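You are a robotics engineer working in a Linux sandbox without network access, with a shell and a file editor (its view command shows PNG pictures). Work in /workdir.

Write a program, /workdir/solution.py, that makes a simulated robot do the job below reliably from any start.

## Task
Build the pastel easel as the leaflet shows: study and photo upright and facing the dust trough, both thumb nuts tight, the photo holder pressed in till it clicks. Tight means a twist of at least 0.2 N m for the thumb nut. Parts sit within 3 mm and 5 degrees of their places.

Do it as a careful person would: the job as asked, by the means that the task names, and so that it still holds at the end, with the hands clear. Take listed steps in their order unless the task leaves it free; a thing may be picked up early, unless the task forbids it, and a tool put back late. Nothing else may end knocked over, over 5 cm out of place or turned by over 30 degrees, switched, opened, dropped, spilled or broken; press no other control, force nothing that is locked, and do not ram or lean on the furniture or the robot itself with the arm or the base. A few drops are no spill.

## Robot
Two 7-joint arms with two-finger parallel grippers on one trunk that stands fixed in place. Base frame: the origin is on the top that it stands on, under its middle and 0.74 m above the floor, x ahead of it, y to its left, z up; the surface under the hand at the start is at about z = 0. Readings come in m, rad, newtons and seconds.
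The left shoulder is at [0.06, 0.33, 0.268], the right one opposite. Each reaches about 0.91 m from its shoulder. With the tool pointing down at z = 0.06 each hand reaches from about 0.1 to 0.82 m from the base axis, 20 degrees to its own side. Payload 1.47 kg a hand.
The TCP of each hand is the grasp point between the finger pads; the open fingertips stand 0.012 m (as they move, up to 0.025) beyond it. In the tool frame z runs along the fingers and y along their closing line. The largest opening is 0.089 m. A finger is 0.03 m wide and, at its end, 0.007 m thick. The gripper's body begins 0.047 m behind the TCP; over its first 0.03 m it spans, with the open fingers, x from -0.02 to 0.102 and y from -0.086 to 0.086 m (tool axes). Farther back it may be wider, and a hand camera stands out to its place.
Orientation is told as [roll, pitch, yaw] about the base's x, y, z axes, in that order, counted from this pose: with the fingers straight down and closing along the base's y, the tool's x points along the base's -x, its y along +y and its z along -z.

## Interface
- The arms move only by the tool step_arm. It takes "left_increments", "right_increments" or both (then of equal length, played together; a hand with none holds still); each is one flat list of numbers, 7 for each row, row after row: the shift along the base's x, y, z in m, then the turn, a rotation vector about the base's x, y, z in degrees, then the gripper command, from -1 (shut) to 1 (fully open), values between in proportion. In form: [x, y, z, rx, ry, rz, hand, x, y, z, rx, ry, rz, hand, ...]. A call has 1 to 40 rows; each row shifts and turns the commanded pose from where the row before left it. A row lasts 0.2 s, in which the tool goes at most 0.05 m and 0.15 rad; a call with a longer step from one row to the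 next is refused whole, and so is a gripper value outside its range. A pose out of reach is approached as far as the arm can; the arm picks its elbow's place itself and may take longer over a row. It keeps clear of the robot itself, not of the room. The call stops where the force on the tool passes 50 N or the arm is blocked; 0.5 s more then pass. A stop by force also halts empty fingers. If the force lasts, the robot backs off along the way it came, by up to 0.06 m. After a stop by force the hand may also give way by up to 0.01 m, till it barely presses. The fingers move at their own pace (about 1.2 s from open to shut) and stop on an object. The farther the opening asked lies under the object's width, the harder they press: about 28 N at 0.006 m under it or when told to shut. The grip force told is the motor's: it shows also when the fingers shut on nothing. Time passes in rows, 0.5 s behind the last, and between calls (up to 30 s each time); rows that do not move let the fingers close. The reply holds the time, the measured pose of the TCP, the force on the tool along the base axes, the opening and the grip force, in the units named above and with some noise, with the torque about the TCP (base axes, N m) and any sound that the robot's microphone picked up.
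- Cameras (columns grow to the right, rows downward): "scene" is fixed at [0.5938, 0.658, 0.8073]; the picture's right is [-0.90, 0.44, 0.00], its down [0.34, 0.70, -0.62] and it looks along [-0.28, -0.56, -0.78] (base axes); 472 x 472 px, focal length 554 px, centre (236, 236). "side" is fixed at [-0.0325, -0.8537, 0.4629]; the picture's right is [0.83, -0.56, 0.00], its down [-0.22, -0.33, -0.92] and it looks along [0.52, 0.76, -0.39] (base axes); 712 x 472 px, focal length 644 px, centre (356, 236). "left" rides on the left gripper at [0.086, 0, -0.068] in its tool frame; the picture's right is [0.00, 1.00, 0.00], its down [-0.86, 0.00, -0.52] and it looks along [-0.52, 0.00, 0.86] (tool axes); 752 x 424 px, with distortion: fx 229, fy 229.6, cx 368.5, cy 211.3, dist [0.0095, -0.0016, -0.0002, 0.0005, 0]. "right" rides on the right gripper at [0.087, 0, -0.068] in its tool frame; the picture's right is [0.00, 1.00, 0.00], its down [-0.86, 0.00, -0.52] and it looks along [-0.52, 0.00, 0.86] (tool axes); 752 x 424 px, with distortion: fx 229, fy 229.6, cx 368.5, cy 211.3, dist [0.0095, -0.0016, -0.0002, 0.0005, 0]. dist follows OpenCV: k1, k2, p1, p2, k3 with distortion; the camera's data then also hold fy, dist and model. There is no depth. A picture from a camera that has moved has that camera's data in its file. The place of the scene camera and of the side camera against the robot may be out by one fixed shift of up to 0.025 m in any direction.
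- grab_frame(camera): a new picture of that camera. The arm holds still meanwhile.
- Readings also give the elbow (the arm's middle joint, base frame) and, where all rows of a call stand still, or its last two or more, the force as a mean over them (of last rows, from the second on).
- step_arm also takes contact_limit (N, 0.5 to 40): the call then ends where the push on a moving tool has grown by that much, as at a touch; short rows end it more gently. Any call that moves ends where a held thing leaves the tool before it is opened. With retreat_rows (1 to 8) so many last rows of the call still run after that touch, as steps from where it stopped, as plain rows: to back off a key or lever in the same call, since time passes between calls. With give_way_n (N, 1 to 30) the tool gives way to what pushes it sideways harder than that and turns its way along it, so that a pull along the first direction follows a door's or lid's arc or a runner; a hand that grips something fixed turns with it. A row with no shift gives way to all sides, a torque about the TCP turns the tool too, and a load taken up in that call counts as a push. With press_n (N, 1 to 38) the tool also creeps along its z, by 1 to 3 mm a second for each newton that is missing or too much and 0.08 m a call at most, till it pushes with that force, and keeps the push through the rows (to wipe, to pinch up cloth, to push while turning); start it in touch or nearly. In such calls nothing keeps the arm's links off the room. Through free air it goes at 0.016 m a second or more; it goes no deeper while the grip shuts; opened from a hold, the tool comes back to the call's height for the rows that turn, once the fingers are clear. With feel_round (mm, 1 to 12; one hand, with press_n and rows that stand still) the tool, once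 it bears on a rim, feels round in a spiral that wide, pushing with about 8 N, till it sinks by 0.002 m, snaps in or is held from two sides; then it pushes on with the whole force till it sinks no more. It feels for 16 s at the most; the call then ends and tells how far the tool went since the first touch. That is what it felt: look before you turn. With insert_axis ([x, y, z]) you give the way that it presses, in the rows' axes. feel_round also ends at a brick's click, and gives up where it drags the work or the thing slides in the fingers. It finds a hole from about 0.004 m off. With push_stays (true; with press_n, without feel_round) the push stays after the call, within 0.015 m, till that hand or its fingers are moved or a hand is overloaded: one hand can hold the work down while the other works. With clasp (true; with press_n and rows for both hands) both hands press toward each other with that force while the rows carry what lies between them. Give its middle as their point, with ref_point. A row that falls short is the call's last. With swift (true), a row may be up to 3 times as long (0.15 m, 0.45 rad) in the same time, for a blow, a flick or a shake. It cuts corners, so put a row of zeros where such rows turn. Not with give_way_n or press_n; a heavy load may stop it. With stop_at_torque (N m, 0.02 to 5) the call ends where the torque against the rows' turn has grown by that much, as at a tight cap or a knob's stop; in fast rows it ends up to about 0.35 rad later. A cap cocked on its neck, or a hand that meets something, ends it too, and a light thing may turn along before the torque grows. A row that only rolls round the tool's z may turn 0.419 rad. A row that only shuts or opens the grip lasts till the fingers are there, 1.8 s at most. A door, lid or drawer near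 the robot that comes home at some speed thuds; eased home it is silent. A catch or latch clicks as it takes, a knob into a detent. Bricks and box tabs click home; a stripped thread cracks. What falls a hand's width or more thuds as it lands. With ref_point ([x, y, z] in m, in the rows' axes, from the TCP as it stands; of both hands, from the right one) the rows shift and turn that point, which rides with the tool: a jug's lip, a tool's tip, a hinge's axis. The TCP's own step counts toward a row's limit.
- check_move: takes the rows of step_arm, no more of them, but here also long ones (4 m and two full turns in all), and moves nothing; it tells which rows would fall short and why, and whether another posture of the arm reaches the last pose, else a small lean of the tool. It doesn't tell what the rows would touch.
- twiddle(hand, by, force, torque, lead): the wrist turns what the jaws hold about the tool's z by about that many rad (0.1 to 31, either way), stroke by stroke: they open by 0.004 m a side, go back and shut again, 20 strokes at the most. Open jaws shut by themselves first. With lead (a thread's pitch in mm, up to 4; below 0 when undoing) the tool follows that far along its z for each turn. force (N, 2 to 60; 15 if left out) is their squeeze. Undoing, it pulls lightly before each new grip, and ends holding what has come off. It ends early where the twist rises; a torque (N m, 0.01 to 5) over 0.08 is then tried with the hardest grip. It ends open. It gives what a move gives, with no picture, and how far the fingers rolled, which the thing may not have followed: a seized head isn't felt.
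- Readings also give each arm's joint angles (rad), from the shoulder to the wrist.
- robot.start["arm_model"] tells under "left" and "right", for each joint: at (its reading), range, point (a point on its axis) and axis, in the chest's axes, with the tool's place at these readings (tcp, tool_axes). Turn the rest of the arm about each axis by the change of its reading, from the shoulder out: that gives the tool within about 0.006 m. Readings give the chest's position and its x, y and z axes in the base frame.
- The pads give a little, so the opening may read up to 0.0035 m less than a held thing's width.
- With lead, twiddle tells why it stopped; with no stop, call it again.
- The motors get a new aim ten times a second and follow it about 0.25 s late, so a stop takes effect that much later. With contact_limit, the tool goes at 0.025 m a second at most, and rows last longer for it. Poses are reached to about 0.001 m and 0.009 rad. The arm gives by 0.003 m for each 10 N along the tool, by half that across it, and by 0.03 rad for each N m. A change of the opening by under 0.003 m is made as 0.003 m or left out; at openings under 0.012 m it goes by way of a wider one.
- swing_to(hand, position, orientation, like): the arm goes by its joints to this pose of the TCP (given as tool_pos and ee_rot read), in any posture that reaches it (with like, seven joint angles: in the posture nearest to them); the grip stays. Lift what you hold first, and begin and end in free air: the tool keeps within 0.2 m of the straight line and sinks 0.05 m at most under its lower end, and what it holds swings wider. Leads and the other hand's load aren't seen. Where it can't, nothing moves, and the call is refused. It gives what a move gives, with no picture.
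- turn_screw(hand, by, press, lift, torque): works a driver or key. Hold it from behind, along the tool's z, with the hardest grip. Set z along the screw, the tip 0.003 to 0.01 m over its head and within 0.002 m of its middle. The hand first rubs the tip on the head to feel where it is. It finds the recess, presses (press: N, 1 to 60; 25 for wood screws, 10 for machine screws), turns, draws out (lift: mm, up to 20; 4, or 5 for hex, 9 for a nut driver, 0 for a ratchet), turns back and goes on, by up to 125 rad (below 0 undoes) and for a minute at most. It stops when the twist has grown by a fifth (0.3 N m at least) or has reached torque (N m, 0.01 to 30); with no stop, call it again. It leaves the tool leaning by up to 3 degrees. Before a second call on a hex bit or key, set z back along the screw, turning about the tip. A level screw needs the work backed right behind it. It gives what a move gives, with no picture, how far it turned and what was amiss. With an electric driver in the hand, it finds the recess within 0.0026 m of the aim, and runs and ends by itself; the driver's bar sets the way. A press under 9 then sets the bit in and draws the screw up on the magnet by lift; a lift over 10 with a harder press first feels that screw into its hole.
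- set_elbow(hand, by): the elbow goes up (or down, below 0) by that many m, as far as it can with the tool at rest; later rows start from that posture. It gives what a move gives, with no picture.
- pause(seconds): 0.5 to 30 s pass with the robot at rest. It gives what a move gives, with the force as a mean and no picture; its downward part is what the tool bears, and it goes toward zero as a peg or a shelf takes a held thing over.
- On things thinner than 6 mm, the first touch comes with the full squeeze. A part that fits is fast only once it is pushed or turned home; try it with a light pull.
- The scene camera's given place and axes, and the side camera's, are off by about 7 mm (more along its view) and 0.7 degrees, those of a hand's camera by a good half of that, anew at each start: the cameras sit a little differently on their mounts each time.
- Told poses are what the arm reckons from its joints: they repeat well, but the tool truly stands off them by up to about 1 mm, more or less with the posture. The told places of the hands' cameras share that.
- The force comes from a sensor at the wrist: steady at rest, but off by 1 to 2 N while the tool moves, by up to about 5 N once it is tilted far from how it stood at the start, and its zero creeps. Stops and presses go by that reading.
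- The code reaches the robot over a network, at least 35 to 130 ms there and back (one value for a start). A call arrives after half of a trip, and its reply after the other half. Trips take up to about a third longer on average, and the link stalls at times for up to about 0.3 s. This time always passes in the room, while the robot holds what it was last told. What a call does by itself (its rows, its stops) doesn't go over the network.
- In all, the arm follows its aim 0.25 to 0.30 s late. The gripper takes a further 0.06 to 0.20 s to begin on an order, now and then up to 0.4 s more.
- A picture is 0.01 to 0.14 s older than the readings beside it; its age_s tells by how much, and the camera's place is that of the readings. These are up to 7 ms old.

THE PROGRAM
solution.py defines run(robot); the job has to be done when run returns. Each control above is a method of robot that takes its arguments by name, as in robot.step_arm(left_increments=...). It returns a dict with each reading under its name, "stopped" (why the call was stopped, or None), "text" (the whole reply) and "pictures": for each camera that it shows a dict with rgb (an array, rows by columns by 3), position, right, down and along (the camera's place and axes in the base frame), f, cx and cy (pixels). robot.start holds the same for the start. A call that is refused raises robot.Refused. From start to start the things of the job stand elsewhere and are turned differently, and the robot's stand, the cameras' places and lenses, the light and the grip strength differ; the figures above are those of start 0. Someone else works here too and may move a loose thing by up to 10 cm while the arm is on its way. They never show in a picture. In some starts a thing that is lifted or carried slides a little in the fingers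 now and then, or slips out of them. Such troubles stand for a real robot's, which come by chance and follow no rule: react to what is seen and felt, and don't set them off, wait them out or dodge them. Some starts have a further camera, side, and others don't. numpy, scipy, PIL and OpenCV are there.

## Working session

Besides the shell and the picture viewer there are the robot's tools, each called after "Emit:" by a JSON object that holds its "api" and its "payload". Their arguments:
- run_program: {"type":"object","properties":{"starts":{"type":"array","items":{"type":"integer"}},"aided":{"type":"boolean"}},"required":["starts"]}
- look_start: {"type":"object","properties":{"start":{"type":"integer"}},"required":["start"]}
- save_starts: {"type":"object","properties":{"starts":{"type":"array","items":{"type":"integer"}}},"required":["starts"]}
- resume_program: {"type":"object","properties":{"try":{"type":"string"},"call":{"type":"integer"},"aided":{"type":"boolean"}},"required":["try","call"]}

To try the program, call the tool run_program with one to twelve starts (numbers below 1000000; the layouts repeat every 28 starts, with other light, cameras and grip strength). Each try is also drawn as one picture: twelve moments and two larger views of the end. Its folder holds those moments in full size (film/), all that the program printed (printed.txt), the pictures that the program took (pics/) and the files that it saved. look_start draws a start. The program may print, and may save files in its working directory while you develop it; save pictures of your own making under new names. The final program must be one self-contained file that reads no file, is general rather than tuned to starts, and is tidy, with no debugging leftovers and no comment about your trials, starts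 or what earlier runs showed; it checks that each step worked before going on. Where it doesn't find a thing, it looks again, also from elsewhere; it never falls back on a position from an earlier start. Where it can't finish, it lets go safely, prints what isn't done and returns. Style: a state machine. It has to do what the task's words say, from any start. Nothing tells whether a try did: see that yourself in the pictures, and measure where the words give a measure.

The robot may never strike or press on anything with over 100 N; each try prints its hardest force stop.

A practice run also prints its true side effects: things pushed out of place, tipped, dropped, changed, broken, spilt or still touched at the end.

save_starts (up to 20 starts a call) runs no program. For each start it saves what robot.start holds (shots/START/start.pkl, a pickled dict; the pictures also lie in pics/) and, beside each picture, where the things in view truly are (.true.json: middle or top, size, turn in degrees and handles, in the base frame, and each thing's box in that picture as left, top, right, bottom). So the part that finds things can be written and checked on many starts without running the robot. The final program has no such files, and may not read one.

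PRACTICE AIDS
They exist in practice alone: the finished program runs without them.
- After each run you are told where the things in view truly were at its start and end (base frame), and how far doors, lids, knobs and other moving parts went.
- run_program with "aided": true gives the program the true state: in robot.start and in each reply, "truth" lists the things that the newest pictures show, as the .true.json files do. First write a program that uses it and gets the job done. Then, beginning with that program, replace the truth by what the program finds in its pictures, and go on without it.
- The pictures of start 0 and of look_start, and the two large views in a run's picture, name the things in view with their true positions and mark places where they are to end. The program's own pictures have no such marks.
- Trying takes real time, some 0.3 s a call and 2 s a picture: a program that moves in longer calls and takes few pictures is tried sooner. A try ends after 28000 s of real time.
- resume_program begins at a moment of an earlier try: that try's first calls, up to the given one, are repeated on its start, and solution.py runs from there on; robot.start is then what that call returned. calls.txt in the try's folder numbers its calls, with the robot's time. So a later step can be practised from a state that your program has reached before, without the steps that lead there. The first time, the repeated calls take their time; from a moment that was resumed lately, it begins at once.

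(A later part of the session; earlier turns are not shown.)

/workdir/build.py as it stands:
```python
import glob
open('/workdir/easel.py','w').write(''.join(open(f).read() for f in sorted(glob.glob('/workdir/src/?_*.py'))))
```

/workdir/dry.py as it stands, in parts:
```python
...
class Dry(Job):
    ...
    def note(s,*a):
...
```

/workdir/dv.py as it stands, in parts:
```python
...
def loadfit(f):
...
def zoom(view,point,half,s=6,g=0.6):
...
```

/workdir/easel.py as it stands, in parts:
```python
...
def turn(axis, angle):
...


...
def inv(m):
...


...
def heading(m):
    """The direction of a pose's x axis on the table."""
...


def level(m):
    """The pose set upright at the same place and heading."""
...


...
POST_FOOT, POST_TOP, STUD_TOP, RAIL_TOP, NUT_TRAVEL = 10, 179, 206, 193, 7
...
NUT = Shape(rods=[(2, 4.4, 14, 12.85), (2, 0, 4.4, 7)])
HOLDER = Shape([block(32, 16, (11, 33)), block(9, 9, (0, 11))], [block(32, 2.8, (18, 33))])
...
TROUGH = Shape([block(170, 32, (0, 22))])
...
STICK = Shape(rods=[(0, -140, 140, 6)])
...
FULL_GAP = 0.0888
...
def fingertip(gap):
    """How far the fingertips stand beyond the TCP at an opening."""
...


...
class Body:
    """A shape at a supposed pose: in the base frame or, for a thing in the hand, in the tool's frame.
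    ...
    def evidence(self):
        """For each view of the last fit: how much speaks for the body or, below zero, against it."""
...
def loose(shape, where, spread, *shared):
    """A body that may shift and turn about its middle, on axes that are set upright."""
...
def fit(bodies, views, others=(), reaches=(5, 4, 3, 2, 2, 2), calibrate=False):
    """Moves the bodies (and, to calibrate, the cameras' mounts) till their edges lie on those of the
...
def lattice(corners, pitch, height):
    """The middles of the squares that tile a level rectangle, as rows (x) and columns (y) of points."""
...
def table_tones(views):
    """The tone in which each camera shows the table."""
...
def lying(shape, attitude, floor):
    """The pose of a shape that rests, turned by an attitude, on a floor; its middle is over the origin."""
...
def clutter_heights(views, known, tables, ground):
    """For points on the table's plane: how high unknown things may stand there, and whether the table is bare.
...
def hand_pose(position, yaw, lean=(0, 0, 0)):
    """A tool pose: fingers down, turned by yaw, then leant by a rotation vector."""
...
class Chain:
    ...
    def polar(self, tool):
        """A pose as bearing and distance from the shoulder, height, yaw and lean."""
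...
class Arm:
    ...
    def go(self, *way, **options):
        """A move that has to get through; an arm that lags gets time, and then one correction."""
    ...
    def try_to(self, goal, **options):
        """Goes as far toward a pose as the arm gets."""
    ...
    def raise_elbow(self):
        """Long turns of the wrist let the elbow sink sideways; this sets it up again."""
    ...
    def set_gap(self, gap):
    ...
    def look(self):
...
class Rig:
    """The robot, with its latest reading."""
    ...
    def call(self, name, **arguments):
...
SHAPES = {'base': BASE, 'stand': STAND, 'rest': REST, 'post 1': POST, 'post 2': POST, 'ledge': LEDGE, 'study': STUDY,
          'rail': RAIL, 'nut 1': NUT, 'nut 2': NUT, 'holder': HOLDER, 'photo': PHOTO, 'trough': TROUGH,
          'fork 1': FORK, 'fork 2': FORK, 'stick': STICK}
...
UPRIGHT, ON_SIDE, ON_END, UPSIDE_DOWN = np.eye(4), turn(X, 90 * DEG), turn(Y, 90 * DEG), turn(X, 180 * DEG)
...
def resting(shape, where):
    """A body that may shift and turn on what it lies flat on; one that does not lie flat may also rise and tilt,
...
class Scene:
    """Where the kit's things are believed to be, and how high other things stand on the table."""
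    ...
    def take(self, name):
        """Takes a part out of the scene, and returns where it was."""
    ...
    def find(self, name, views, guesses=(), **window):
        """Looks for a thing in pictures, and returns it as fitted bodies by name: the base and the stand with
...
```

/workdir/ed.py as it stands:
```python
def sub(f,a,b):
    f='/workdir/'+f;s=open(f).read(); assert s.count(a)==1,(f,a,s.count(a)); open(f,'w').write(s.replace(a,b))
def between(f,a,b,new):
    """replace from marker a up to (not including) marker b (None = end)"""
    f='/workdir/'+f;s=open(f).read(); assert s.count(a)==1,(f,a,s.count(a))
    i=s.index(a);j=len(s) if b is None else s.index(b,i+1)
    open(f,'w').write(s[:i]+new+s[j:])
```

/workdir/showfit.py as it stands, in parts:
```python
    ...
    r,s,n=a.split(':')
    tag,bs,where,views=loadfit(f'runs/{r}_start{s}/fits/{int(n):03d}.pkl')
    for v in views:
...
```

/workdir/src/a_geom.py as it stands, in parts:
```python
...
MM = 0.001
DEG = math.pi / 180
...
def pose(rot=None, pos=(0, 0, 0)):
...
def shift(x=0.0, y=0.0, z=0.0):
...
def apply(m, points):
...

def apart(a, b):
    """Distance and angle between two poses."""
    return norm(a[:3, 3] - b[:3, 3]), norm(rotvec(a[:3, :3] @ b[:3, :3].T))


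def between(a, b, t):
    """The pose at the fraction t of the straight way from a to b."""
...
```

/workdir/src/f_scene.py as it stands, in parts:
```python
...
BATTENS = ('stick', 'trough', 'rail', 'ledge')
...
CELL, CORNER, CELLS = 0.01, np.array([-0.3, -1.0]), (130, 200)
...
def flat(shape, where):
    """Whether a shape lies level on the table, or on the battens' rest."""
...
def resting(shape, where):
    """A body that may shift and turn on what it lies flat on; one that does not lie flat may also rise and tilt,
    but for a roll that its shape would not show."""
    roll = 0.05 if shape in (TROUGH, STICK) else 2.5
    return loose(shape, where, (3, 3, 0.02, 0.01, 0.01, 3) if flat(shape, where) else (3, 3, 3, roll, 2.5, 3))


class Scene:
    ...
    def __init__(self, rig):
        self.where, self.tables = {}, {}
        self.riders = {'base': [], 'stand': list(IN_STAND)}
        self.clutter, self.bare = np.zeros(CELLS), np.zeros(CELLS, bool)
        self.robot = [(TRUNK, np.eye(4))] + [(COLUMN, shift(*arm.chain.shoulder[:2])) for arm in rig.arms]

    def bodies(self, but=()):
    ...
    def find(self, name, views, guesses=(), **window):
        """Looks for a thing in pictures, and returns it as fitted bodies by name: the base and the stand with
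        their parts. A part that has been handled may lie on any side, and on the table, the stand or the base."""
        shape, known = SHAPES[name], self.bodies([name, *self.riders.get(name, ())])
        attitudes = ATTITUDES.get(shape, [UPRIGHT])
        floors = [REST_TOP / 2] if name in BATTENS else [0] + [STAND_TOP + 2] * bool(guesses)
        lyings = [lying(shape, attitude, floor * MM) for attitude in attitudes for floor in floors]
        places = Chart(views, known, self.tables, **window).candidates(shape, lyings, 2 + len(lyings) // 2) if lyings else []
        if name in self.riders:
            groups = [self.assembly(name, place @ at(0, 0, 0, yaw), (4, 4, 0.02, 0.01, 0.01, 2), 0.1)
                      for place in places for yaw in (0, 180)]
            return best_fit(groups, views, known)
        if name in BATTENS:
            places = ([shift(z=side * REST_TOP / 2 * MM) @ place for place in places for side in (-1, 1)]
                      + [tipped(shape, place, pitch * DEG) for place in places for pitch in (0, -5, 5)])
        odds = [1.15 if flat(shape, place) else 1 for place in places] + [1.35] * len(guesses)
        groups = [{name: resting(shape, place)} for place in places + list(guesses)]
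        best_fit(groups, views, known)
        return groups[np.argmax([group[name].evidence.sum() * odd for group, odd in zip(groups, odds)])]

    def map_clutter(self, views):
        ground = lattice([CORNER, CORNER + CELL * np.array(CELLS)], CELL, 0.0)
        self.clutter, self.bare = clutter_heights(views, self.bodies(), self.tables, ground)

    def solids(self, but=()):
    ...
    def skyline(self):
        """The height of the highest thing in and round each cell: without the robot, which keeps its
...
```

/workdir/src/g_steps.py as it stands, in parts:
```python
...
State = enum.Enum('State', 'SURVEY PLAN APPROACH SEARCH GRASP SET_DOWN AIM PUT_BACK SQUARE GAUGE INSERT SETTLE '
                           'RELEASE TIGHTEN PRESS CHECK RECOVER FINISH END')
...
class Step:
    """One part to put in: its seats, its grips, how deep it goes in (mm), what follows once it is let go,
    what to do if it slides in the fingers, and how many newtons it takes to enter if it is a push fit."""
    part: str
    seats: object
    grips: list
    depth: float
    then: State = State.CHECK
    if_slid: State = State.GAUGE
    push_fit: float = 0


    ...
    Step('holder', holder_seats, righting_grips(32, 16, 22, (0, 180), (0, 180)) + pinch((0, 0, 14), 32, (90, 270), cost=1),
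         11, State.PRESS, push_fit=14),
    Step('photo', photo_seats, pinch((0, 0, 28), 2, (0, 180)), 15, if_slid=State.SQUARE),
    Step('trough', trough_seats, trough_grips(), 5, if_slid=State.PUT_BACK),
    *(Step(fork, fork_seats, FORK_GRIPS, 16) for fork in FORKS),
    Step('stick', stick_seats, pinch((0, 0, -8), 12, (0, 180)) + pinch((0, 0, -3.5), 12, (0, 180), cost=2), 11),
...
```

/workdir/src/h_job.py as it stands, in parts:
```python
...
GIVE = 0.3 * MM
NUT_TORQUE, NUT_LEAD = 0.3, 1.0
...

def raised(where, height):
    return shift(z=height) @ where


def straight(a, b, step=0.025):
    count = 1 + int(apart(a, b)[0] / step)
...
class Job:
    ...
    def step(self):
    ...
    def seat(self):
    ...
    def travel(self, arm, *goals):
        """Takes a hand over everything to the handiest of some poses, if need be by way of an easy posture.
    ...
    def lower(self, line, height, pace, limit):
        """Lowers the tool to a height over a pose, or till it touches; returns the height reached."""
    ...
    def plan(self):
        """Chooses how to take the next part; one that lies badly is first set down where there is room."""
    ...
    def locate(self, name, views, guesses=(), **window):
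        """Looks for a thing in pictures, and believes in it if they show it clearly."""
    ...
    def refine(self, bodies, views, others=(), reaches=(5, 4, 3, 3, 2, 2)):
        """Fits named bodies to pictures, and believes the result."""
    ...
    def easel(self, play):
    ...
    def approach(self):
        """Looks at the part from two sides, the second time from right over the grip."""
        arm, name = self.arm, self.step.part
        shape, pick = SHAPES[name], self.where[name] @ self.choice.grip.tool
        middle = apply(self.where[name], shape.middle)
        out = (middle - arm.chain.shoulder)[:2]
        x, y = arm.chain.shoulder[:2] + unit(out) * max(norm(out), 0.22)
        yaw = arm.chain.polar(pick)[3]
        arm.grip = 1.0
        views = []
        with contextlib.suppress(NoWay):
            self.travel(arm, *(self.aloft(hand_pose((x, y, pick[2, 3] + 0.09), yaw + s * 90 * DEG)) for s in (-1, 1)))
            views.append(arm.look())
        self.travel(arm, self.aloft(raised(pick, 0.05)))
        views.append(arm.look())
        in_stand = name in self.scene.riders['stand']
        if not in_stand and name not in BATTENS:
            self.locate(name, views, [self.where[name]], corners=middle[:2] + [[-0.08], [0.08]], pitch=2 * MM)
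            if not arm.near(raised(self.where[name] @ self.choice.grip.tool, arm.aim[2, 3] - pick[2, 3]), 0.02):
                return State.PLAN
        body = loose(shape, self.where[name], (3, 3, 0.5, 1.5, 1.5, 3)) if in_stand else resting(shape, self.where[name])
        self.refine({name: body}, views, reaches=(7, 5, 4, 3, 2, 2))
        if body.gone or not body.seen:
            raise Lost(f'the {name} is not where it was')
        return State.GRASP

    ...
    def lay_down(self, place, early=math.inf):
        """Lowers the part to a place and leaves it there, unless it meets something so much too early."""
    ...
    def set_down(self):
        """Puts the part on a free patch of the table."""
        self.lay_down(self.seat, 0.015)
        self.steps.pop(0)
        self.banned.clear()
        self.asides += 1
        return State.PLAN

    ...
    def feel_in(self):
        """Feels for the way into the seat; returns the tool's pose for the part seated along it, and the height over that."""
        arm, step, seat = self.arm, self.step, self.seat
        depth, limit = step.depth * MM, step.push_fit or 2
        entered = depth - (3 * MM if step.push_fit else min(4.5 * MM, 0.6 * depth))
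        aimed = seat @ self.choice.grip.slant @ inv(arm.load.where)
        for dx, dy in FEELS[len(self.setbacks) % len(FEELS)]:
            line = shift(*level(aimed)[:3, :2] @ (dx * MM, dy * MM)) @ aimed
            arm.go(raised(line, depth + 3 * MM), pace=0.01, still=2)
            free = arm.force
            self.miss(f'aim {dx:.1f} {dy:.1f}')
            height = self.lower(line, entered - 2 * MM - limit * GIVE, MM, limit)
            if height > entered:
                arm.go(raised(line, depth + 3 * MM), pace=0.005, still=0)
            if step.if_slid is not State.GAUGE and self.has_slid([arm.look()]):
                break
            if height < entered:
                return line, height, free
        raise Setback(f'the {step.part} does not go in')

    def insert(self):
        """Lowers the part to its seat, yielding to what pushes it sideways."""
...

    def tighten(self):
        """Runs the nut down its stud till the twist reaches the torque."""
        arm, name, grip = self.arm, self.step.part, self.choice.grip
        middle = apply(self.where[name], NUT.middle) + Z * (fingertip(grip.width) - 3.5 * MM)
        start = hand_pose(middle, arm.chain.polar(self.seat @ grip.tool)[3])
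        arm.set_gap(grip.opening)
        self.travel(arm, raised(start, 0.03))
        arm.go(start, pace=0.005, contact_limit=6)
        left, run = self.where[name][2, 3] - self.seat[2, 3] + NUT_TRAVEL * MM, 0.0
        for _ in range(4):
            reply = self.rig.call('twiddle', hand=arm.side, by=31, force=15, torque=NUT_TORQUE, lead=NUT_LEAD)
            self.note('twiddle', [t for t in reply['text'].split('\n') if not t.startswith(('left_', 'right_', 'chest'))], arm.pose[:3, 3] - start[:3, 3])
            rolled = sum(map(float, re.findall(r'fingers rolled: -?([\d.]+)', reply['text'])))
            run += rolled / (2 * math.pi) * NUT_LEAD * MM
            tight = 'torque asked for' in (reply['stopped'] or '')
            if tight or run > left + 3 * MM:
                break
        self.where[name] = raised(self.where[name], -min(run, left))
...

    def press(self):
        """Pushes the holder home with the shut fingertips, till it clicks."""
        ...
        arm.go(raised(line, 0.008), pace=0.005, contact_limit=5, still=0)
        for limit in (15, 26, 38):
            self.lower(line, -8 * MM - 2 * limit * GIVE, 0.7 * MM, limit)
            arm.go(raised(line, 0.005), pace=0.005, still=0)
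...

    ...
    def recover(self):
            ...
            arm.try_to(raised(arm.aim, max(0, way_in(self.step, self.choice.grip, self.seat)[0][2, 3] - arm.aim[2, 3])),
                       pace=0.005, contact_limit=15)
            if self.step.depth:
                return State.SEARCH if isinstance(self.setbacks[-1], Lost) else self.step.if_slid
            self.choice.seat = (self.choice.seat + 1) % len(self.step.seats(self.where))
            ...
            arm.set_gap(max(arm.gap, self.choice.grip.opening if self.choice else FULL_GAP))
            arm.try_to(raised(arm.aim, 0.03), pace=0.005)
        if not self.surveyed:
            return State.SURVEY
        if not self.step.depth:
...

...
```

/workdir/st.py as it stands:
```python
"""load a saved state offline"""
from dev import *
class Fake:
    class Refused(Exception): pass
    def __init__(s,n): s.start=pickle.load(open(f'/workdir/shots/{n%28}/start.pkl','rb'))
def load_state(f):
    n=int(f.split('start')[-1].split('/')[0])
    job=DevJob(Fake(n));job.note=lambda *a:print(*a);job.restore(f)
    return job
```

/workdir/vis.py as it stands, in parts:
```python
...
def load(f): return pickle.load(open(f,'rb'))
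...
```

```bash
cd /workdir && cat dv.py | head -80; cat t_close.py; grep -n "twiddle\|TIGHT\|SETBACK\|STOPPED" runs/021_start20/log.txt | cut -c1-420 | head -30
```

```text
from easel import *
from vis import load,gam,up,sheet,rect
from devlib import rpy2R
NOM=shift(0.0867,0,-0.068)@turn(Y,-31.13*DEG)@turn(Z,90*DEG)
H3=True
def mkview(f,mounts,hand=None):
    d=load(f);pic=d['pic'];rd=d['read']
    if 'left_tool_pos' not in rd:
        v=View(pic,mounts[hand]);v.tool=v.told@inv(NOM);v.fingers=finger_shape(89);return v
    hand=hand or d['hand'] or min(('left','right'),key=lambda h:norm(np.array(rd[h+'_tool_pos'])-pic['position']))
    return View(pic,mounts[hand],pose(rpy2R(rd[hand+'_ee_rot']),rd[hand+'_tool_pos']),rd[hand+'_finger_gap'])
def draw(view,bodies,others=(),s=2,crop=None,g=0.7):
    im=gam(up(view.rgb[:,:,::-1].astype(np.uint8),s),g)
    alluv=[]
    for b in bodies:
        p,n,dk=visible_edges(b,view,list(bodies)+list(others))
        if len(p)<3: continue
        uv=view.project(apply(b.world(view),p));alluv.append(uv)
        m,c=find_edges(view,uv,n,dk,2)
        for (u,v),mm,cc in zip(uv,m,c):
            col=(0,255,0) if abs(mm)<0.6 and cc>0.4 else (0,255,255) if cc>0.4 and abs(mm)<1.2 else (0,0,255)
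            cv2.circle(im,(int(round(((u+.5)*s-.5)*16)),int(round(((v+.5)*s-.5)*16))),16,col,-1,cv2.LINE_AA,4)
    if crop and alluv:
        a=np.concatenate(alluv);lo=np.maximum((a.min(0)-crop)*s,0).astype(int);hi=((a.max(0)+crop)*s).astype(int)
        im=im[lo[1]:hi[1],lo[0]:hi[0]]
    return im[::-1,::-1]
def fmt(T): return f"{np.round(T[:3,3]*1000,1)} {np.round(Rotation.from_matrix(T[:3,:3]).as_euler('xyz',degrees=True),2)}"
def fo(o): return np.round(o/([MM]*3+[DEG]*3),2)
def tune(make,params,body,views,others=(),rounds=3):
    """least squares on shape params"""
    params=dict(params)
    for it in range(rounds):
        body.shape=make(**params); 
        if body.spread is not None: fit([body],views,others,reaches=(3,2,2))
        A=[];b=[];W=[]
        for v in views:
            where=body.world(v);eye=apply(inv(where),v.camera[:3,3])
            p,n,dk=visible_edges(body,v,others)
            if len(p)<3: continue
            o0=body.shape.outline(eye)[:,0]
            idx=np.array([np.abs(o0-x).sum(1).argmin() for x in p])
            uv=v.project(apply(where,p));m,c=find_edges(v,uv,n,dk,3 if it==0 else 2)
            cols=[]
            for k in params:
                for e in (1e-3,-1e-3):
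                    o1=make(**{**params,k:params[k]+e}).outline(eye)[:,0] if (k,e,id(v)) else None
                    if len(o1)==len(o0): break
                cols.append(((v.project(apply(where,o1[idx]))-uv)*n).sum(1)/e if len(o1)==len(o0) else np.zeros(len(p)))
            A.append(np.array(cols).T);b.append(m);W.append(c/(1+(m/0.8)**2))
        A=np.concatenate(A);b=np.concatenate(b);W=np.concatenate(W)
        H=A.T@(A*W[:,None])+np.eye(len(params))*0.1
        d=np.linalg.solve(H,A.T@(W*b))
        for k,x in zip(params,d): params[k]+=x
    body.shape=make(**params)
    return {k:round(float(x),2) for k,x in params.items()}
def loadfit(f):
    tag,bs,where,vs=load(f)[:4]; views=[]
    for rgb,told,focal,centre,dist,off,tool,gap in vs:
        m=Freedom((5,5,5,.6,.6,.6));m.offset=off
        if H3 and int(f.split('runs/')[1][:3])<21: told=tool@NOM
        v=View(dict(rgb=rgb,f=focal[0],fy=focal[1],cx=centre[0],cy=centre[1],dist=dist),tool,gap,inv(tool)@told,m)
        views.append(v)
    return tag,bs,where,views
def zoom(view,point,half,s=6,g=0.6):
    u,v=view.project(np.array(point)).round().astype(int)
    im=cv2.copyMakeBorder(view.rgb[:,:,::-1].astype(np.uint8),300,300,300,300,cv2.BORDER_CONSTANT)
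    return gam(up(im[v+300-half:v+300+half,u+300-half:u+300+half],s),g)[::-1,::-1]
"""find the holder in the stored approach views, from a flipped guess"""
from dev import *
from dv import loadfit,load
from st import Fake
import glob
for d in sys.argv[1:]:
    s=int(d.split('start')[1]);sv=loadfit(d+'/fits/001.pkl')[3];cut=next(k for k in range(1,len(sv)) if sv[k].tool[1,3]<0.01)
    for k,v in enumerate(sv): v.mount=sv[cut*(k>=cut)].mount
    T=table_tones(sv);T=[T[sv[0].mount],T[sv[cut].mount]];c=0
    for f in sorted(glob.glob(d+'/fits/*.pkl')):
        raw=load(f)
        if raw[0]!=['holder'] or len(raw[3])!=2 or c>1: continue
        c+=1;tag,bs,where,views=loadfit(f);views[1].mount=views[0].mount
        sc=Scene(Rig(Fake(s)));sc.where.update(where);sc.tables[views[0].mount]=T[0];W=truth_where(raw[4] or [],False)
        g=lying(HOLDER,ON_SIDE,0);g=shift(*apply(bs[0][0],HOLDER.middle)[:2])@turn(Z,heading(bs[0][0]))@g
        for guess in (g,g@at(0,0,22)@turn(Y,math.pi)@at(0,0,-22)):
            t=time.time();m=apply(guess,HOLDER.middle)
            b=sc.find('holder',views,[guess],corners=m[:2]+[[-0.08],[0.08]],pitch=2*MM)['holder']
            e=(np.round((apply(b.pose,HOLDER.middle)-apply(W['holder'],HOLDER.middle))/MM,1),round(wrap(heading(b.pose)-heading(W['holder']))/DEG)) if 'holder' in W else None
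            print(f[5:-4],f'{b.support:.2f}',b.tally[:,1],e,np.round(b.pose[2,:3],2),f'{time.time()-t:.1f}s')
265:[536] == TIGHTEN nut 1 call 316
266:[603] twiddle ['time_s: 602.8', 'fingers rolled: 16.406', 'strokes: 6'] [-0.     0.    -0.002]
267:[664] twiddle ['time_s: 664.5', 'fingers rolled: 16.057', 'strokes: 6'] [ 0.001  0.001 -0.006]
268:[664]    STOPPED the twist at the wrist rose to the torque asked for
269:[702] twiddle ['time_s: 701.6', 'fingers rolled: 5.498', 'strokes: 4', 'stopped: the twist at the wrist rose to the torque asked for'] [ 0.001  0.001 -0.008]
270:[703] TIGHT True 6.0
316:[745] == TIGHTEN nut 2 call 350
317:[750]    STOPPED the arm has no room for the strokes
318:[784] twiddle ['time_s: 784.3', 'fingers rolled: 2.304', 'strokes: 5', 'stopped: the arm has no room for the strokes'] [0. 0. 0.]
319:[784]    STOPPED the arm has no room for the strokes
320:[813] twiddle ['time_s: 812.7', 'fingers rolled: 0.489', 'strokes: 3', 'stopped: the arm has no room for the strokes'] [-0.     0.     0.001]
321:[813]    STOPPED the arm has no room for the strokes
322:[842] twiddle ['time_s: 841.6', 'fingers rolled: 0.506', 'strokes: 3', 'stopped: the arm has no room for the strokes'] [-0.001 -0.001  0.   ]
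323:[842]    STOPPED the arm has no room for the strokes
324:[870] twiddle ['time_s: 870.2', 'fingers rolled: 0.401', 'strokes: 3', 'stopped: the arm has no room for the strokes'] [-0.001 -0.001 -0.   ]
325:[872] TIGHT False 0.6
326:[872] SETBACK TIGHTEN nut 2 is not tight on the rail
328:[875] == TIGHTEN nut 2 call 361
332:[898]    STOPPED the arm has no room for the strokes
333:[921] twiddle ['time_s: 920.8', 'the right upper arm leant on something, up to 7 N', 'fingers rolled: 1.065', 'strokes: 2', 'stopped: the arm has no room for the strokes'] [-0.001  0.002 -0.001]
334:[921]    STOPPED the arm has no room for the strokes
335:[960] twiddle ['time_s: 960.1', 'fingers rolled: 1.292', 'strokes: 4', 'stopped: the arm has no room for the strokes'] [-0.001  0.002 -0.001]
336:[960]    STOPPED the arm has no room for the strokes
337:[988] twiddle ['time_s: 988.2', 'fingers rolled: 0.559', 'strokes: 3', 'stopped: the arm has no room for the strokes'] [-0.001  0.002 -0.001]
338:[988]    STOPPED the arm has no room for the strokes
339:[1016] twiddle ['time_s: 1016.4', 'fingers rolled: 0.436', 'strokes: 3', 'stopped: the arm has no room for the strokes'] [-0.001  0.002 -0.001]
340:[1018] TIGHT False 0.5
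341:[1018] SETBACK TIGHTEN nut 2 is not tight on the rail
343:[1022] == TIGHTEN nut 2 call 376
347:[1044]    STOPPED the arm has no room for the strokes
```

```bash
cd /workdir && cat > tmp/e1.py <<'EOF'
import sys; sys.path.insert(0,'/workdir')
from ed import *
# geometry helper
sub('src/h_job.py','''def raised(where, height):
    return shift(z=height) @ where


''','')
sub('src/a_geom.py','''def apart(a, b):''','''def raised(m, height):
    return shift(z=height) @ m


def apart(a, b):''')
# 1 bare
sub('src/f_scene.py',"np.zeros(CELLS), np.zeros(CELLS, bool)","np.zeros(CELLS), np.ones(CELLS, bool)")
sub('src/f_scene.py','''        ground = lattice([CORNER, CORNER + CELL * np.array(CELLS)], CELL, 0.0)
        self.clutter, self.bare = clutter_heights(views, self.bodies(), self.tables, ground)
''','''        """Notes how high unknown things stand. Table counts as bare only if nothing ever stood there,
        since the kit's things may hide others."""
        ground = lattice([CORNER, CORNER + CELL * np.array(CELLS)], CELL, 0.0)
        self.clutter, bare = clutter_heights(views, self.bodies(), self.tables, ground)
        self.bare &= bare & (self.skyline()[0] < 2 * MM)
''')
sub('src/h_job.py',"self.lay_down(self.seat, 0.015)","self.lay_down(self.seat, 6 * MM * (1 + len(self.setbacks)))")
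# 3 press
sub('src/h_job.py',"for limit in (15, 26, 38):\n            self.lower(line, -8 * MM - 2 * limit * GIVE, 0.7 * MM, limit)","for limit in (20, 30, 40):\n            self.lower(line, -8 * MM - 2 * limit * GIVE, 1.2 * MM, limit)")
# 5 force
sub('src/g_steps.py','''what to do if it slides in the fingers, and how many newtons it takes to enter if it is a push fit."""''','''what to do if it slides in the fingers, and with how many newtons it is set in."""''')
sub('src/g_steps.py','''    push_fit: float = 0
''','''    force: float = 2

    @property
    def push_fit(self):
        return self.then is State.PRESS
''')
sub('src/g_steps.py',"push_fit=14","force=14")
sub('src/g_steps.py',"FORK_GRIPS, 16) for","FORK_GRIPS, 16, force=6) for")
sub('src/h_job.py',"step.push_fit or 2","step.force")
# 6 battens
sub('src/h_job.py','''        if not in_stand and name not in BATTENS:
            self.locate(''','''        if name in BATTENS:
            propped = loose(shape, self.where[name], (3, 3, 3, 0.05, 2.5, 3))
            fit([propped], views, self.scene.bodies([name]), (7, 5, 4, 3, 2, 2))
            self.note('   pitch', round(propped.pose[2, 0] / DEG, 2))
            if abs(propped.pose[2, 0]) > 1.1 * DEG:
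                self.where[name] = propped.pose
        elif not in_stand:
            self.locate(''')
# 7 elbow
sub('src/h_job.py','''                       pace=0.005, contact_limit=15)
            if self.step.depth:''','''                       pace=0.005, contact_limit=15)
            arm.raise_elbow()
            if self.step.depth:''')
sub('src/h_job.py','''            arm.try_to(raised(arm.aim, 0.03), pace=0.005)
''','''            arm.try_to(raised(arm.aim, 0.03), pace=0.005)
            arm.raise_elbow()
''')
# 4 tighten
between('src/h_job.py','    def tighten(self):','    def press(self):','''    def over_nut(self, yaw, height=0.0):
        middle = apply(self.where[self.step.part], NUT.middle)
        return hand_pose(middle + Z * (fingertip(self.choice.grip.width) - 3.5 * MM + height), yaw)

    def tighten(self):
        """Runs the nut down its stud till the twist reaches the torque; the nearer arm has more room for that."""
        name, grip = self.step.part, self.choice.grip
        self.choice = min((dataclasses.replace(self.choice, arm=arm) for arm in self.rig.arms),
                          key=lambda plan: plan.arm.chain.polar(self.seat)[1] - 0.2 * (plan.arm is self.arm) + (plan.key in self.banned))
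        arm = self.arm
        arm.set_gap(grip.opening)
        self.travel(arm, *(self.over_nut(yaw * DEG, 0.03) for yaw in range(0, 360, 45)))
        self.refine(self.easel(0.25), [arm.look()])
        start = self.over_nut(arm.chain.polar(arm.aim)[3])
        arm.go(raised(start, 0.02), start, pace=0.005, contact_limit=6)
        left, run, stopped = self.where[name][2, 3] - self.seat[2, 3] + NUT_TRAVEL * MM, 0.0, ''
        while not stopped and run < left + 3 * MM:
            reply = self.rig.call('twiddle', hand=arm.side, by=31, force=15, torque=NUT_TORQUE, lead=NUT_LEAD)
            self.note('twiddle', [t for t in reply['text'].split('\\n') if not t.startswith(('left_', 'right_', 'chest'))], arm.pose[:3, 3] - start[:3, 3])
            rolled = sum(map(float, re.findall(r'fingers rolled: -?([\\d.]+)', reply['text'])))
            run += rolled / (2 * math.pi) * NUT_LEAD * MM
            stopped = reply['stopped'] or ('' if rolled > 1 else 'the fingers do not roll')
        self.where[name] = raised(self.where[name], -min(run, left))
        arm.aim, arm.grip = arm.pose, 2 * arm.gap / FULL_GAP - 1
        arm.go(raised(arm.aim, 0.04), pace=0.02, still=0)
        self.note('TIGHT', stopped, round(run / MM, 1), round(left / MM, 1))
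        if 'torque asked for' not in stopped or run < left - 3 * MM:
            raise (NoWay if 'no room' in stopped else Setback)(f'{name} is not tight on the rail')
        return State.CHECK

''')
EOF
python tmp/e1.py && python build.py && grep -h "STOPPED" runs/02[01]_start*/log.txt | sed 's/^\[[0-9]*\] *//' | cut -c1-90 | sort | uniq -c; grep -h "TIGHT " runs/02[01]_start*/log.txt | sed 's/^\[[0-9]*\] *//' | sort | uniq -c
```

```text
      1 STOPPED stopped in row 3 (left hand): the held thing left the tool; the commanded pose is 
      1 STOPPED stopped in row 7 (right hand): the held thing left the tool; the commanded pose is
      1 STOPPED stopped in row 9 (left hand): the held thing left the tool; the commanded pose is 
     36 STOPPED the arm has no room for the strokes
     67 STOPPED the twist at the wrist rose to the torque asked for
      3 TIGHT False 0.3
      2 TIGHT False 0.4
      1 TIGHT False 0.5
      2 TIGHT False 0.6
      1 TIGHT False 0.8
      2 TIGHT True -0.2
      1 TIGHT True -0.3
      1 TIGHT True -0.5
      1 TIGHT True -0.6
      1 TIGHT True -0.7
      5 TIGHT True 0.0
      2 TIGHT True 0.1
      1 TIGHT True 0.2
      2 TIGHT True 0.3
      4 TIGHT True 0.4
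      1 TIGHT True 0.5
      1 TIGHT True 0.6
      1 TIGHT True 2.7
      1 TIGHT True 3.0
      1 TIGHT True 3.1
      1 TIGHT True 4.1
      1 TIGHT True 4.2
      1 TIGHT True 4.9
      1 TIGHT True 5.0
      1 TIGHT True 5.2
      2 TIGHT True 5.5
      1 TIGHT True 5.6
      2 TIGHT True 5.9
     13 TIGHT True 6.0
      7 TIGHT True 6.1
      2 TIGHT True 6.4
      1 TIGHT True 6.6
      1 TIGHT True 7.0
      2 TIGHT True 7.1
      1 TIGHT True 7.3
      2 TIGHT True 7.4
      2 TIGHT True 7.5
      1 TIGHT True 7.9
```

```bash
cd /workdir && cat > t_prop.py <<'EOF'
"""find a handled part in stored search views: RUN:START:N ..."""
from dev import *
from dv import loadfit,load
from st import Fake
for a in sys.argv[1:]:
    r,s,n=a.split(':');d=f'runs/{r}_start{s}';s=int(s)
    sv=loadfit(d+'/fits/001.pkl')[3];cut=next(k for k in range(1,len(sv)) if sv[k].tool[1,3]<0.01)
    for k,v in enumerate(sv): v.mount=sv[cut*(k>=cut)].mount
    T=table_tones(sv);T=[T[sv[0].mount],T[sv[cut].mount]]
    f=d+f'/fits/{int(n):03d}.pkl';raw=load(f);tag,bs,where,views=loadfit(f);name=tag[0]
    sc=Scene(Rig(Fake(s)));sc.where.update(where);sc.take(name)
    for v in views: sc.tables[v.mount]=T[int(np.abs(v.mount.offset-sv[0].mount.offset).max()>1e-9 and v.tool[1,3]<0.005)] if len(views)>4 else T[int(v.tool[1,3]<0)]
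    g=bs[0][0];m=apply(g,SHAPES[name].middle);t=time.time()
    g=shift(*m[:2])@turn(Z,heading(g))@lying(HOLDER,ON_SIDE,0)
    b=sc.find(name,views,[g],corners=m[:2]+[[-0.2],[0.2]],pitch=2*MM)[name]
    print(a,name,len(views),f'{b.support:.2f}',b.seen,b.tally[:,1],np.round(apply(b.pose,b.shape.middle)/MM,1),np.round(b.pose[2,:3],2),f'{time.time()-t:.1f}s')
EOF
python t_prop.py 021:23:56 021:23:58 021:26:57 021:26:59; grep -n -A12 "holder.*centre\|photo holder" runs/021_start23/printed.txt | head -5; grep -n "found holder" runs/021_start23/log.txt runs/021_start26/log.txt | cut -c1-200
```

```text
021:23:56 holder 2 0.48 False [79. 43.] [ 226.7 -183.8    8. ] [-0.  1. -0.] 1.1s
021:23:58 holder 3 0.63 True [101.  79.  81.] [ 225.  -180.5    8. ] [-0.  1. -0.] 1.2s
021:26:57 holder 2 0.54 True [48. 79.] [375.5   5.4   8. ] [-0.  1.  0.] 1.1s
021:26:59 holder 3 0.67 True [100.  80.  96.] [376.6   7.7   8. ] [-0.  1. -0.] 1.3s
runs/021_start23/log.txt:14:[126]   found holder fit 11 sup 0.76 seen True [197.7  86.1   8. ] [ 90.     0.   -63.32] err [-0.3  1.2 -0. ] yaw 0.7 tilt 90.0/90
runs/021_start23/log.txt:329:[892]   found holder fit 54 sup 0.75 seen True [197.1  84.9   8. ] [ 90.   0. -64.] err [ 0.1 -0.4 -0. ] yaw -0.0 tilt 90.0/90
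runs/021_start23/log.txt:341:[948]   found holder fit 56 sup 0.48 seen False [ 211.9 -191.     8. ] [ 90.    0.  115.9] err [-0.3  3.3 -9. ] yaw -8.1 tilt 90.0/103
runs/021_start23/log.txt:349:[965]   found holder fit 58 sup 0.63 seen True [ 210.4 -188.     8. ] [ 90.     0.   117.36] err [-0.5  0.1 -9. ] yaw -6.6 tilt 90.0/103
runs/021_start23/log.txt:355:[974]   found holder fit 59 sup 0.47 seen False [ 210. -188.    8.] [ 90.    -0.   117.15] err [-0.1  0.7 -9. ] yaw -6.8 tilt 90.0/103
runs/021_start23/log.txt:363:[994]   found holder fit 61 sup 0.61 seen True [ 210.3 -188.6    8. ] [ 90.   -0.  117.6] err [-0.  -0.1 -9. ] yaw -6.4 tilt 90.0/103
runs/021_start23/log.txt:369:[1010]   found holder fit 62 sup 0.54 seen True [ 210.2 -188.2    8. ] [ 90.    -0.   117.09] err [-0.1 -0.4 -9. ] yaw -6.9 tilt 90.0/103
runs/021_start23/log.txt:378:[1037]   found holder fit 64 sup 0.63 seen True [ 210.  -187.8    8. ] [ 90.    -0.   117.64] err [ 0.  -0.4 -9. ] yaw -5.4 tilt 90.0/103
runs/021_start23/log.txt:384:[1047]   found holder fit 65 sup 0.47 seen False [ 209.6 -187.1    8. ] [ 90.    -0.   116.79] err [-0.4  0.6 -9. ] yaw -6.2 tilt 90.0/103
runs/021_start23/log.txt:392:[1066]   found holder fit 67 sup 0.62 seen True [ 210.1 -187.7    8. ] [ 90.    -0.   117.48] err [ 0.  -0.3 -9. ] yaw -5.5 tilt 90.0/103
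runs/021_start23/log.txt:398:[1077]   found holder fit 68 sup 0.46 seen False [ 209.6 -187.5    8. ] [ 90.    -0.   116.08] err [-0.6  0.  -9. ] yaw -6.9 tilt 90.0/103
runs/021_start23/log.txt:406:[1096]   found holder fit 70 sup 0.65 seen True [ 210.1 -187.7    8. ] [ 90.    -0.   117.99] err [-0.1 -0.4 -9. ] yaw -5.0 tilt 90.0/103
runs/021_start23/log.txt:412:[1106]   found holder fit 71 sup 0.45 seen False [ 209.8 -187.6    8. ] [ 90.    -0.   118.32] err [-0.5  0.5 -9. ] yaw -4.7 tilt 90.0/103
runs/021_start23/log.txt:420:[1126]   found holder fit 73 sup 0.63 seen True [ 210.  -187.5    8. ] [ 90.    -0.   117.53] err [-0.2 -0.3 -9. ] yaw -5.5 tilt 90.0/103
runs/021_start23/log.txt:426:[1134]   found holder fit 74 sup 0.47 seen False [ 209.7 -187.1    8. ] [ 90.  -0. 117.] err [-0.4  0.6 -9. ] yaw -6.0 tilt 90.0/103
runs/021_start23/log.txt:434:[1154]   found holder fit 76 sup 0.61 seen True [ 210.1 -188.     8. ] [ 90.    -0.   117.76] err [ 0.2 -0.3 -9. ] yaw -5.2 tilt 90.0/103
runs/021_start23/log.txt:440:[1164]   found holder fit 77 sup 0.49 seen False [ 209.6 -187.6    8. ] [ 90.    -0.   116.88] err [-0.7  0.3 -9. ] yaw -6.1 tilt 90.0/103
runs/021_start23/log.txt:448:[1183]   found holder fit 79 sup 0.63 seen True [ 209.9 -187.5    8. ] [ 90.    -0.   116.98] err [-0.1 -0.3 -9. ] yaw -6.0 tilt 90.0/103
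runs/021_start23/log.txt:454:[1192]   found holder fit 80 sup 0.47 seen False [ 209.8 -187.4    8. ] [ 90.    -0.   117.58] err [-0.4  0.5 -9. ] yaw -5.4 tilt 90.0/103
runs/021_start26/log.txt:14:[134]   found holder fit 11 sup 0.77 seen True [291.7 524.    8. ] [90.   -0.   -3.06] err [ 3.2 -1.4 -0. ] yaw 0.9 tilt 90.0/90
runs/021_start26/log.txt:340:[913]   found holder fit 55 sup 0.86 seen True [292.2 526.6   8. ] [90.   -0.   -3.26] err [-0.3  0.8 -0. ] yaw 0.7 tilt 90.0/90
runs/021_start26/log.txt:352:[964]   found holder fit 57 sup 0.54 seen True [364.4  17.6   8. ] [90.    0.   42.34] err [ 1.3  0.8 -7. ] yaw 3.3 tilt 90.0/80
runs/021_start26/log.txt:361:[986]   found holder fit 59 sup 0.67 seen True [365.6  20.    8. ] [90.    0.   41.78] err [-2.  -0.8 -7. ] yaw 1.8 tilt 90.0/81
runs/021_start26/log.txt:367:[997]   found holder fit 60 sup 0.45 seen False [365.9  20.1   8. ] [90.    0.   41.83] err [-2.1  0.4 -7. ] yaw 1.8 tilt 90.0/81
runs/021_start26/log.txt:375:[1018]   found holder fit 62 sup 0.67 seen True [365.8  20.3   8. ] [90.    0.   40.78] err [-2.2 -0.8 -7. ] yaw 0.8 tilt 90.0/81
runs/021_start26/log.txt:381:[1028]   found holder fit 63 sup 0.45 seen False [366.   20.4   8. ] [90.    0.   40.95] err [-2.2  0.4 -7. ] yaw 0.9 tilt 90.0/81
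runs/021_start26/log.txt:389:[1049]   found holder fit 65 sup 0.67 seen True [365.8  20.1   8. ] [90.    0.   41.77] err [-2.1 -0.6 -7. ] yaw 1.8 tilt 90.0/81
runs/021_start26/log.txt:395:[1063]   found holder fit 66 sup 0.43 seen False [365.   19.6   8. ] [90.   0.  43.8] err [-2.3 -0.1 -7. ] yaw 3.8 tilt 90.0/81
runs/021_start26/log.txt:403:[1084]   found holder fit 68 sup 0.66 seen True [365.5  20.2   8. ] [90.    0.   41.46] err [-2.2 -1.  -7. ] yaw 1.5 tilt 90.0/81
runs/021_start26/log.txt:409:[1095]   found holder fit 69 sup 0.46 seen False [365.1  19.9   8. ] [90.    0.   42.29] err [-2.5 -0.2 -7. ] yaw 2.3 tilt 90.0/81
runs/021_start26/log.txt:417:[1116]   found holder fit 71 sup 0.64 seen True [365.3  19.8   8. ] [90.    0.   42.08] err [-2.  -1.1 -7. ] yaw 2.1 tilt 90.0/81
runs/021_start26/log.txt:423:[1126]   found holder fit 72 sup 0.47 seen False [365.   19.6   8. ] [90.    0.   42.91] err [-2.3 -0.3 -7. ] yaw 2.9 tilt 90.0/81
runs/021_start26/log.txt:431:[1147]   found holder fit 74 sup 0.66 seen True [365.7  20.3   8. ] [90.    0.   41.62] err [-2.3 -0.7 -7. ] yaw 1.6 tilt 90.0/81
runs/021_start26/log.txt:437:[1158]   found holder fit 75 sup 0.43 seen False [365.4  20.2   8. ] [90.    0.   42.59] err [-2.5  0.3 -7. ] yaw 2.6 tilt 90.0/81
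runs/021_start26/log.txt:445:[1182]   found holder fit 77 sup 0.67 seen True [365.5  19.7   8. ] [90.    0.   42.33] err [-1.9 -0.9 -7. ] yaw 2.3 tilt 90.0/81
runs/021_start26/log.txt:451:[1193]   found holder fit 78 sup 0.41 seen False [364.9  19.3   8. ] [90.    0.   43.67] err [-2.2 -0.3 -7. ] yaw 3.7 tilt 90.0/81
runs/021_start26/log.txt:459:[1214]   found holder fit 80 sup 0.64 seen True [365.1  19.4   8. ] [90.    0.   43.18] err [-1.8 -1.1 -7. ] yaw 3.2 tilt 90.0/81
runs/021_start26/log.txt:465:[1236]   found holder fit 81 sup 0.46 seen False [366.7  19.3   8. ] [90.    0.   42.42] err [-0.9  0.6 -7. ] yaw 2.4 tilt 90.0/81
```

```bash
cd /workdir && cat > tmp/e2.py <<'EOF'
import sys; sys.path.insert(0,'/workdir')
from ed import *
sub('src/f_scene.py','''        odds = [1.15''','''        elif guesses:
            places += [raised(place, 7 * MM) for place in places[:3] if flat(shape, place)]
        odds = [1.15''')
sub('src/f_scene.py','''    roll = 0.05 if shape in (TROUGH, STICK) else 2.5
    return loose(shape, where, (3, 3, 0.02, 0.01, 0.01, 3) if flat(shape, where) else (3, 3, 3, roll, 2.5, 3))''','''    tilt = 8 if shape is HOLDER else 2.5
    roll = 0.05 if shape in (TROUGH, STICK) else tilt
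    return loose(shape, where, (3, 3, 0.02, 0.01, 0.01, 3) if flat(shape, where) else (3, 3, 3, roll, tilt, 3))''')
EOF
python tmp/e2.py; python build.py; python t_prop.py 021:23:56 021:23:58 021:23:59 021:23:62 021:26:57 021:26:59 021:26:60 021:26:66; grep -h "TIGHT " runs/021_start*/log.txt | sed 's/^\[[0-9]*\] *//' | sort | uniq -c | tr '\n' ';'
```

```text
021:23:56 holder 2 0.54 True [84. 80.] [ 226.3 -182.3   16. ] [-0.2   0.98 -0.06] 1.2s
021:23:58 holder 3 0.63 True [101.  79.  81.] [ 225.  -180.5    8. ] [-0.  1. -0.] 1.4s
021:23:59 holder 2 0.47 False [79. 85.] [ 224.7 -180.4    8. ] [0. 1. 0.] 1.2s
021:23:62 holder 2 0.54 True [79. 48.] [ 224.9 -180.6    8. ] [ 0.  1. -0.] 1.2s
021:26:57 holder 2 0.54 True [48. 79.] [375.5   5.4   8. ] [-0.  1.  0.] 1.2s
021:26:59 holder 3 0.67 True [100.  80.  96.] [376.6   7.7   8. ] [-0.  1. -0.] 1.4s
021:26:60 holder 2 0.45 False [81. 79.] [376.9   7.8   8. ] [-0.  1.  0.] 1.2s
021:26:66 holder 2 0.43 False [82. 78.] [376.4   7.7   8. ] [-0.  1.  0.] 1.2s
      3 TIGHT False 0.3;      2 TIGHT False 0.4;      1 TIGHT False 0.5;      2 TIGHT False 0.6;      1 TIGHT False 0.8;      2 TIGHT True 5.9;     13 TIGHT True 6.0;      6 TIGHT True 6.1;      1 TIGHT True 6.4;      1 TIGHT True 6.6;
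```

```bash
cd /workdir && cat > tmp/p2.py <<'EOF'
import sys; sys.path.insert(0,'/workdir')
from dev import *
from dv import loadfit,load,zoom
ims=[]
for a in sys.argv[1:]:
    r,s,n=a.split(':');f=f'runs/{r}_start{s}/fits/{int(n):03d}.pkl';tag,bs,where,views=loadfit(f);raw=load(f)
    known=[Body(SHAPES[k],w) for k,w in where.items() if k!='holder']
    g=bs[0][1];m=apply(g,HOLDER.middle)
    print(a,[ (t['centre'],t['tilt'],t['yaw']) for t in raw[4] if t['name']=='photo holder'])
    for dz in (0,4,8,12):
      for rx,ry in ((0,0),(10,0),(-10,0),(0,10),(0,-10)):
        if dz==0 and (rx or ry): continue
        L=level(g@shift(*HOLDER.middle));p=raised(L@turn(X,rx*DEG)@turn(Y,ry*DEG)@inv(L)@g,dz*MM)
        b=resting(HOLDER,p);fit([b],views,known,(4,4,3,3,2,2))
        print('  ',dz,rx,ry,f'{b.support:.2f} {b.evidence.sum():.0f}',np.round(apply(b.pose,HOLDER.middle)/MM,1),np.round(b.pose[2,:3],2))
    ims+=[zoom(v,m,35,5) for v in views]
cv2.imwrite('tmp/a.png',np.hstack(ims))
EOF
python tmp/p2.py 021:23:59 021:26:60
```

```text
021:23:59 [([0.225, -0.181, 0.017], 103, 124.0)]
   0 0 0 0.47 14 [ 224.5 -180.4    8. ] [ 0.  1. -0.]
   4 0 0 0.48 16 [ 224.6 -180.    10.7] [0.   1.   0.07]
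   4 10 0 0.44 11 [ 224.2 -179.7   11.8] [-0.    0.99 -0.13]
   4 -10 0 0.47 16 [ 225.2 -180.6   12.1] [-0.04  0.98  0.18]
   4 0 10 0.46 15 [ 225.1 -180.6   11.9] [-0.19  0.98  0.09]
   4 0 -10 0.46 15 [ 224.4 -179.9   11.2] [0.19 0.98 0.03]
   8 0 0 0.53 24 [ 225.2 -180.4   16.7] [ 0.01  1.   -0.03]
   8 10 0 0.51 22 [ 224.9 -180.7   16.3] [-0.02  0.98 -0.18]
   8 -10 0 0.47 16 [ 225.3 -180.4   16.3] [0.03 1.   0.09]
   8 0 10 0.53 33 [ 224.8 -180.6   17. ] [-0.22  0.97 -0.12]
   8 0 -10 0.49 18 [ 224.8 -180.2   15.8] [ 0.11  0.99 -0.01]
   12 0 0 0.49 18 [ 225.2 -180.8   20. ] [-0.  1. -0.]
   12 10 0 0.53 32 [ 225.1 -181.    18.6] [-0.13  0.99 -0.11]
   12 -10 0 0.44 11 [ 225.1 -180.8   20.4] [-0.04  1.    0.07]
   12 0 10 0.52 28 [ 224.9 -180.9   19.7] [-0.28  0.96 -0.01]
   12 0 -10 0.52 25 [ 225.2 -181.    19.5] [ 0.07  1.   -0.04]
021:26:60 [([0.378, 0.006, 0.015], 81, 40.0)]
   0 0 0 0.45 11 [377.    7.9   8. ] [-0.  1. -0.]
   4 0 0 0.49 18 [377.2   7.2  11.9] [-0.01  1.    0.06]
   4 10 0 0.44 11 [376.4   7.9  10.9] [-0.09  0.99 -0.1 ]
   4 -10 0 0.53 25 [376.9   7.3  12.6] [-0.05  0.99  0.12]
   4 0 10 0.50 19 [376.3   7.   12.2] [-0.25  0.97 -0.  ]
   4 0 -10 0.47 16 [377.3   7.4  11.9] [0.1  0.99 0.06]
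   8 0 0 0.46 14 [377.3   8.   14.7] [-0.11  0.99  0.06]
   8 10 0 0.41 4 [376.6   8.5  14.5] [-0.05  1.   -0.07]
   8 -10 0 0.49 20 [377.6   8.   15.4] [-0.05  0.99  0.15]
   8 0 10 0.63 42 [376.4   7.2  14. ] [-0.32  0.94  0.13]
   8 0 -10 0.45 13 [377.6   7.9  14.5] [0.12 0.99 0.09]
   12 0 0 0.35 -5 [376.9   8.   20. ] [-0.  1. -0.]
   12 10 0 0.36 -3 [376.5   8.1  17.6] [-0.05  1.   -0.06]
   12 -10 0 0.39 1 [376.6   7.9  20. ] [-0.04  0.99  0.15]
   12 0 10 0.48 19 [376.9   7.8  17.7] [-0.27  0.96  0.09]
   12 0 -10 0.36 -5 [376.5   8.1  19.5] [0.22 0.98 0.  ]
```

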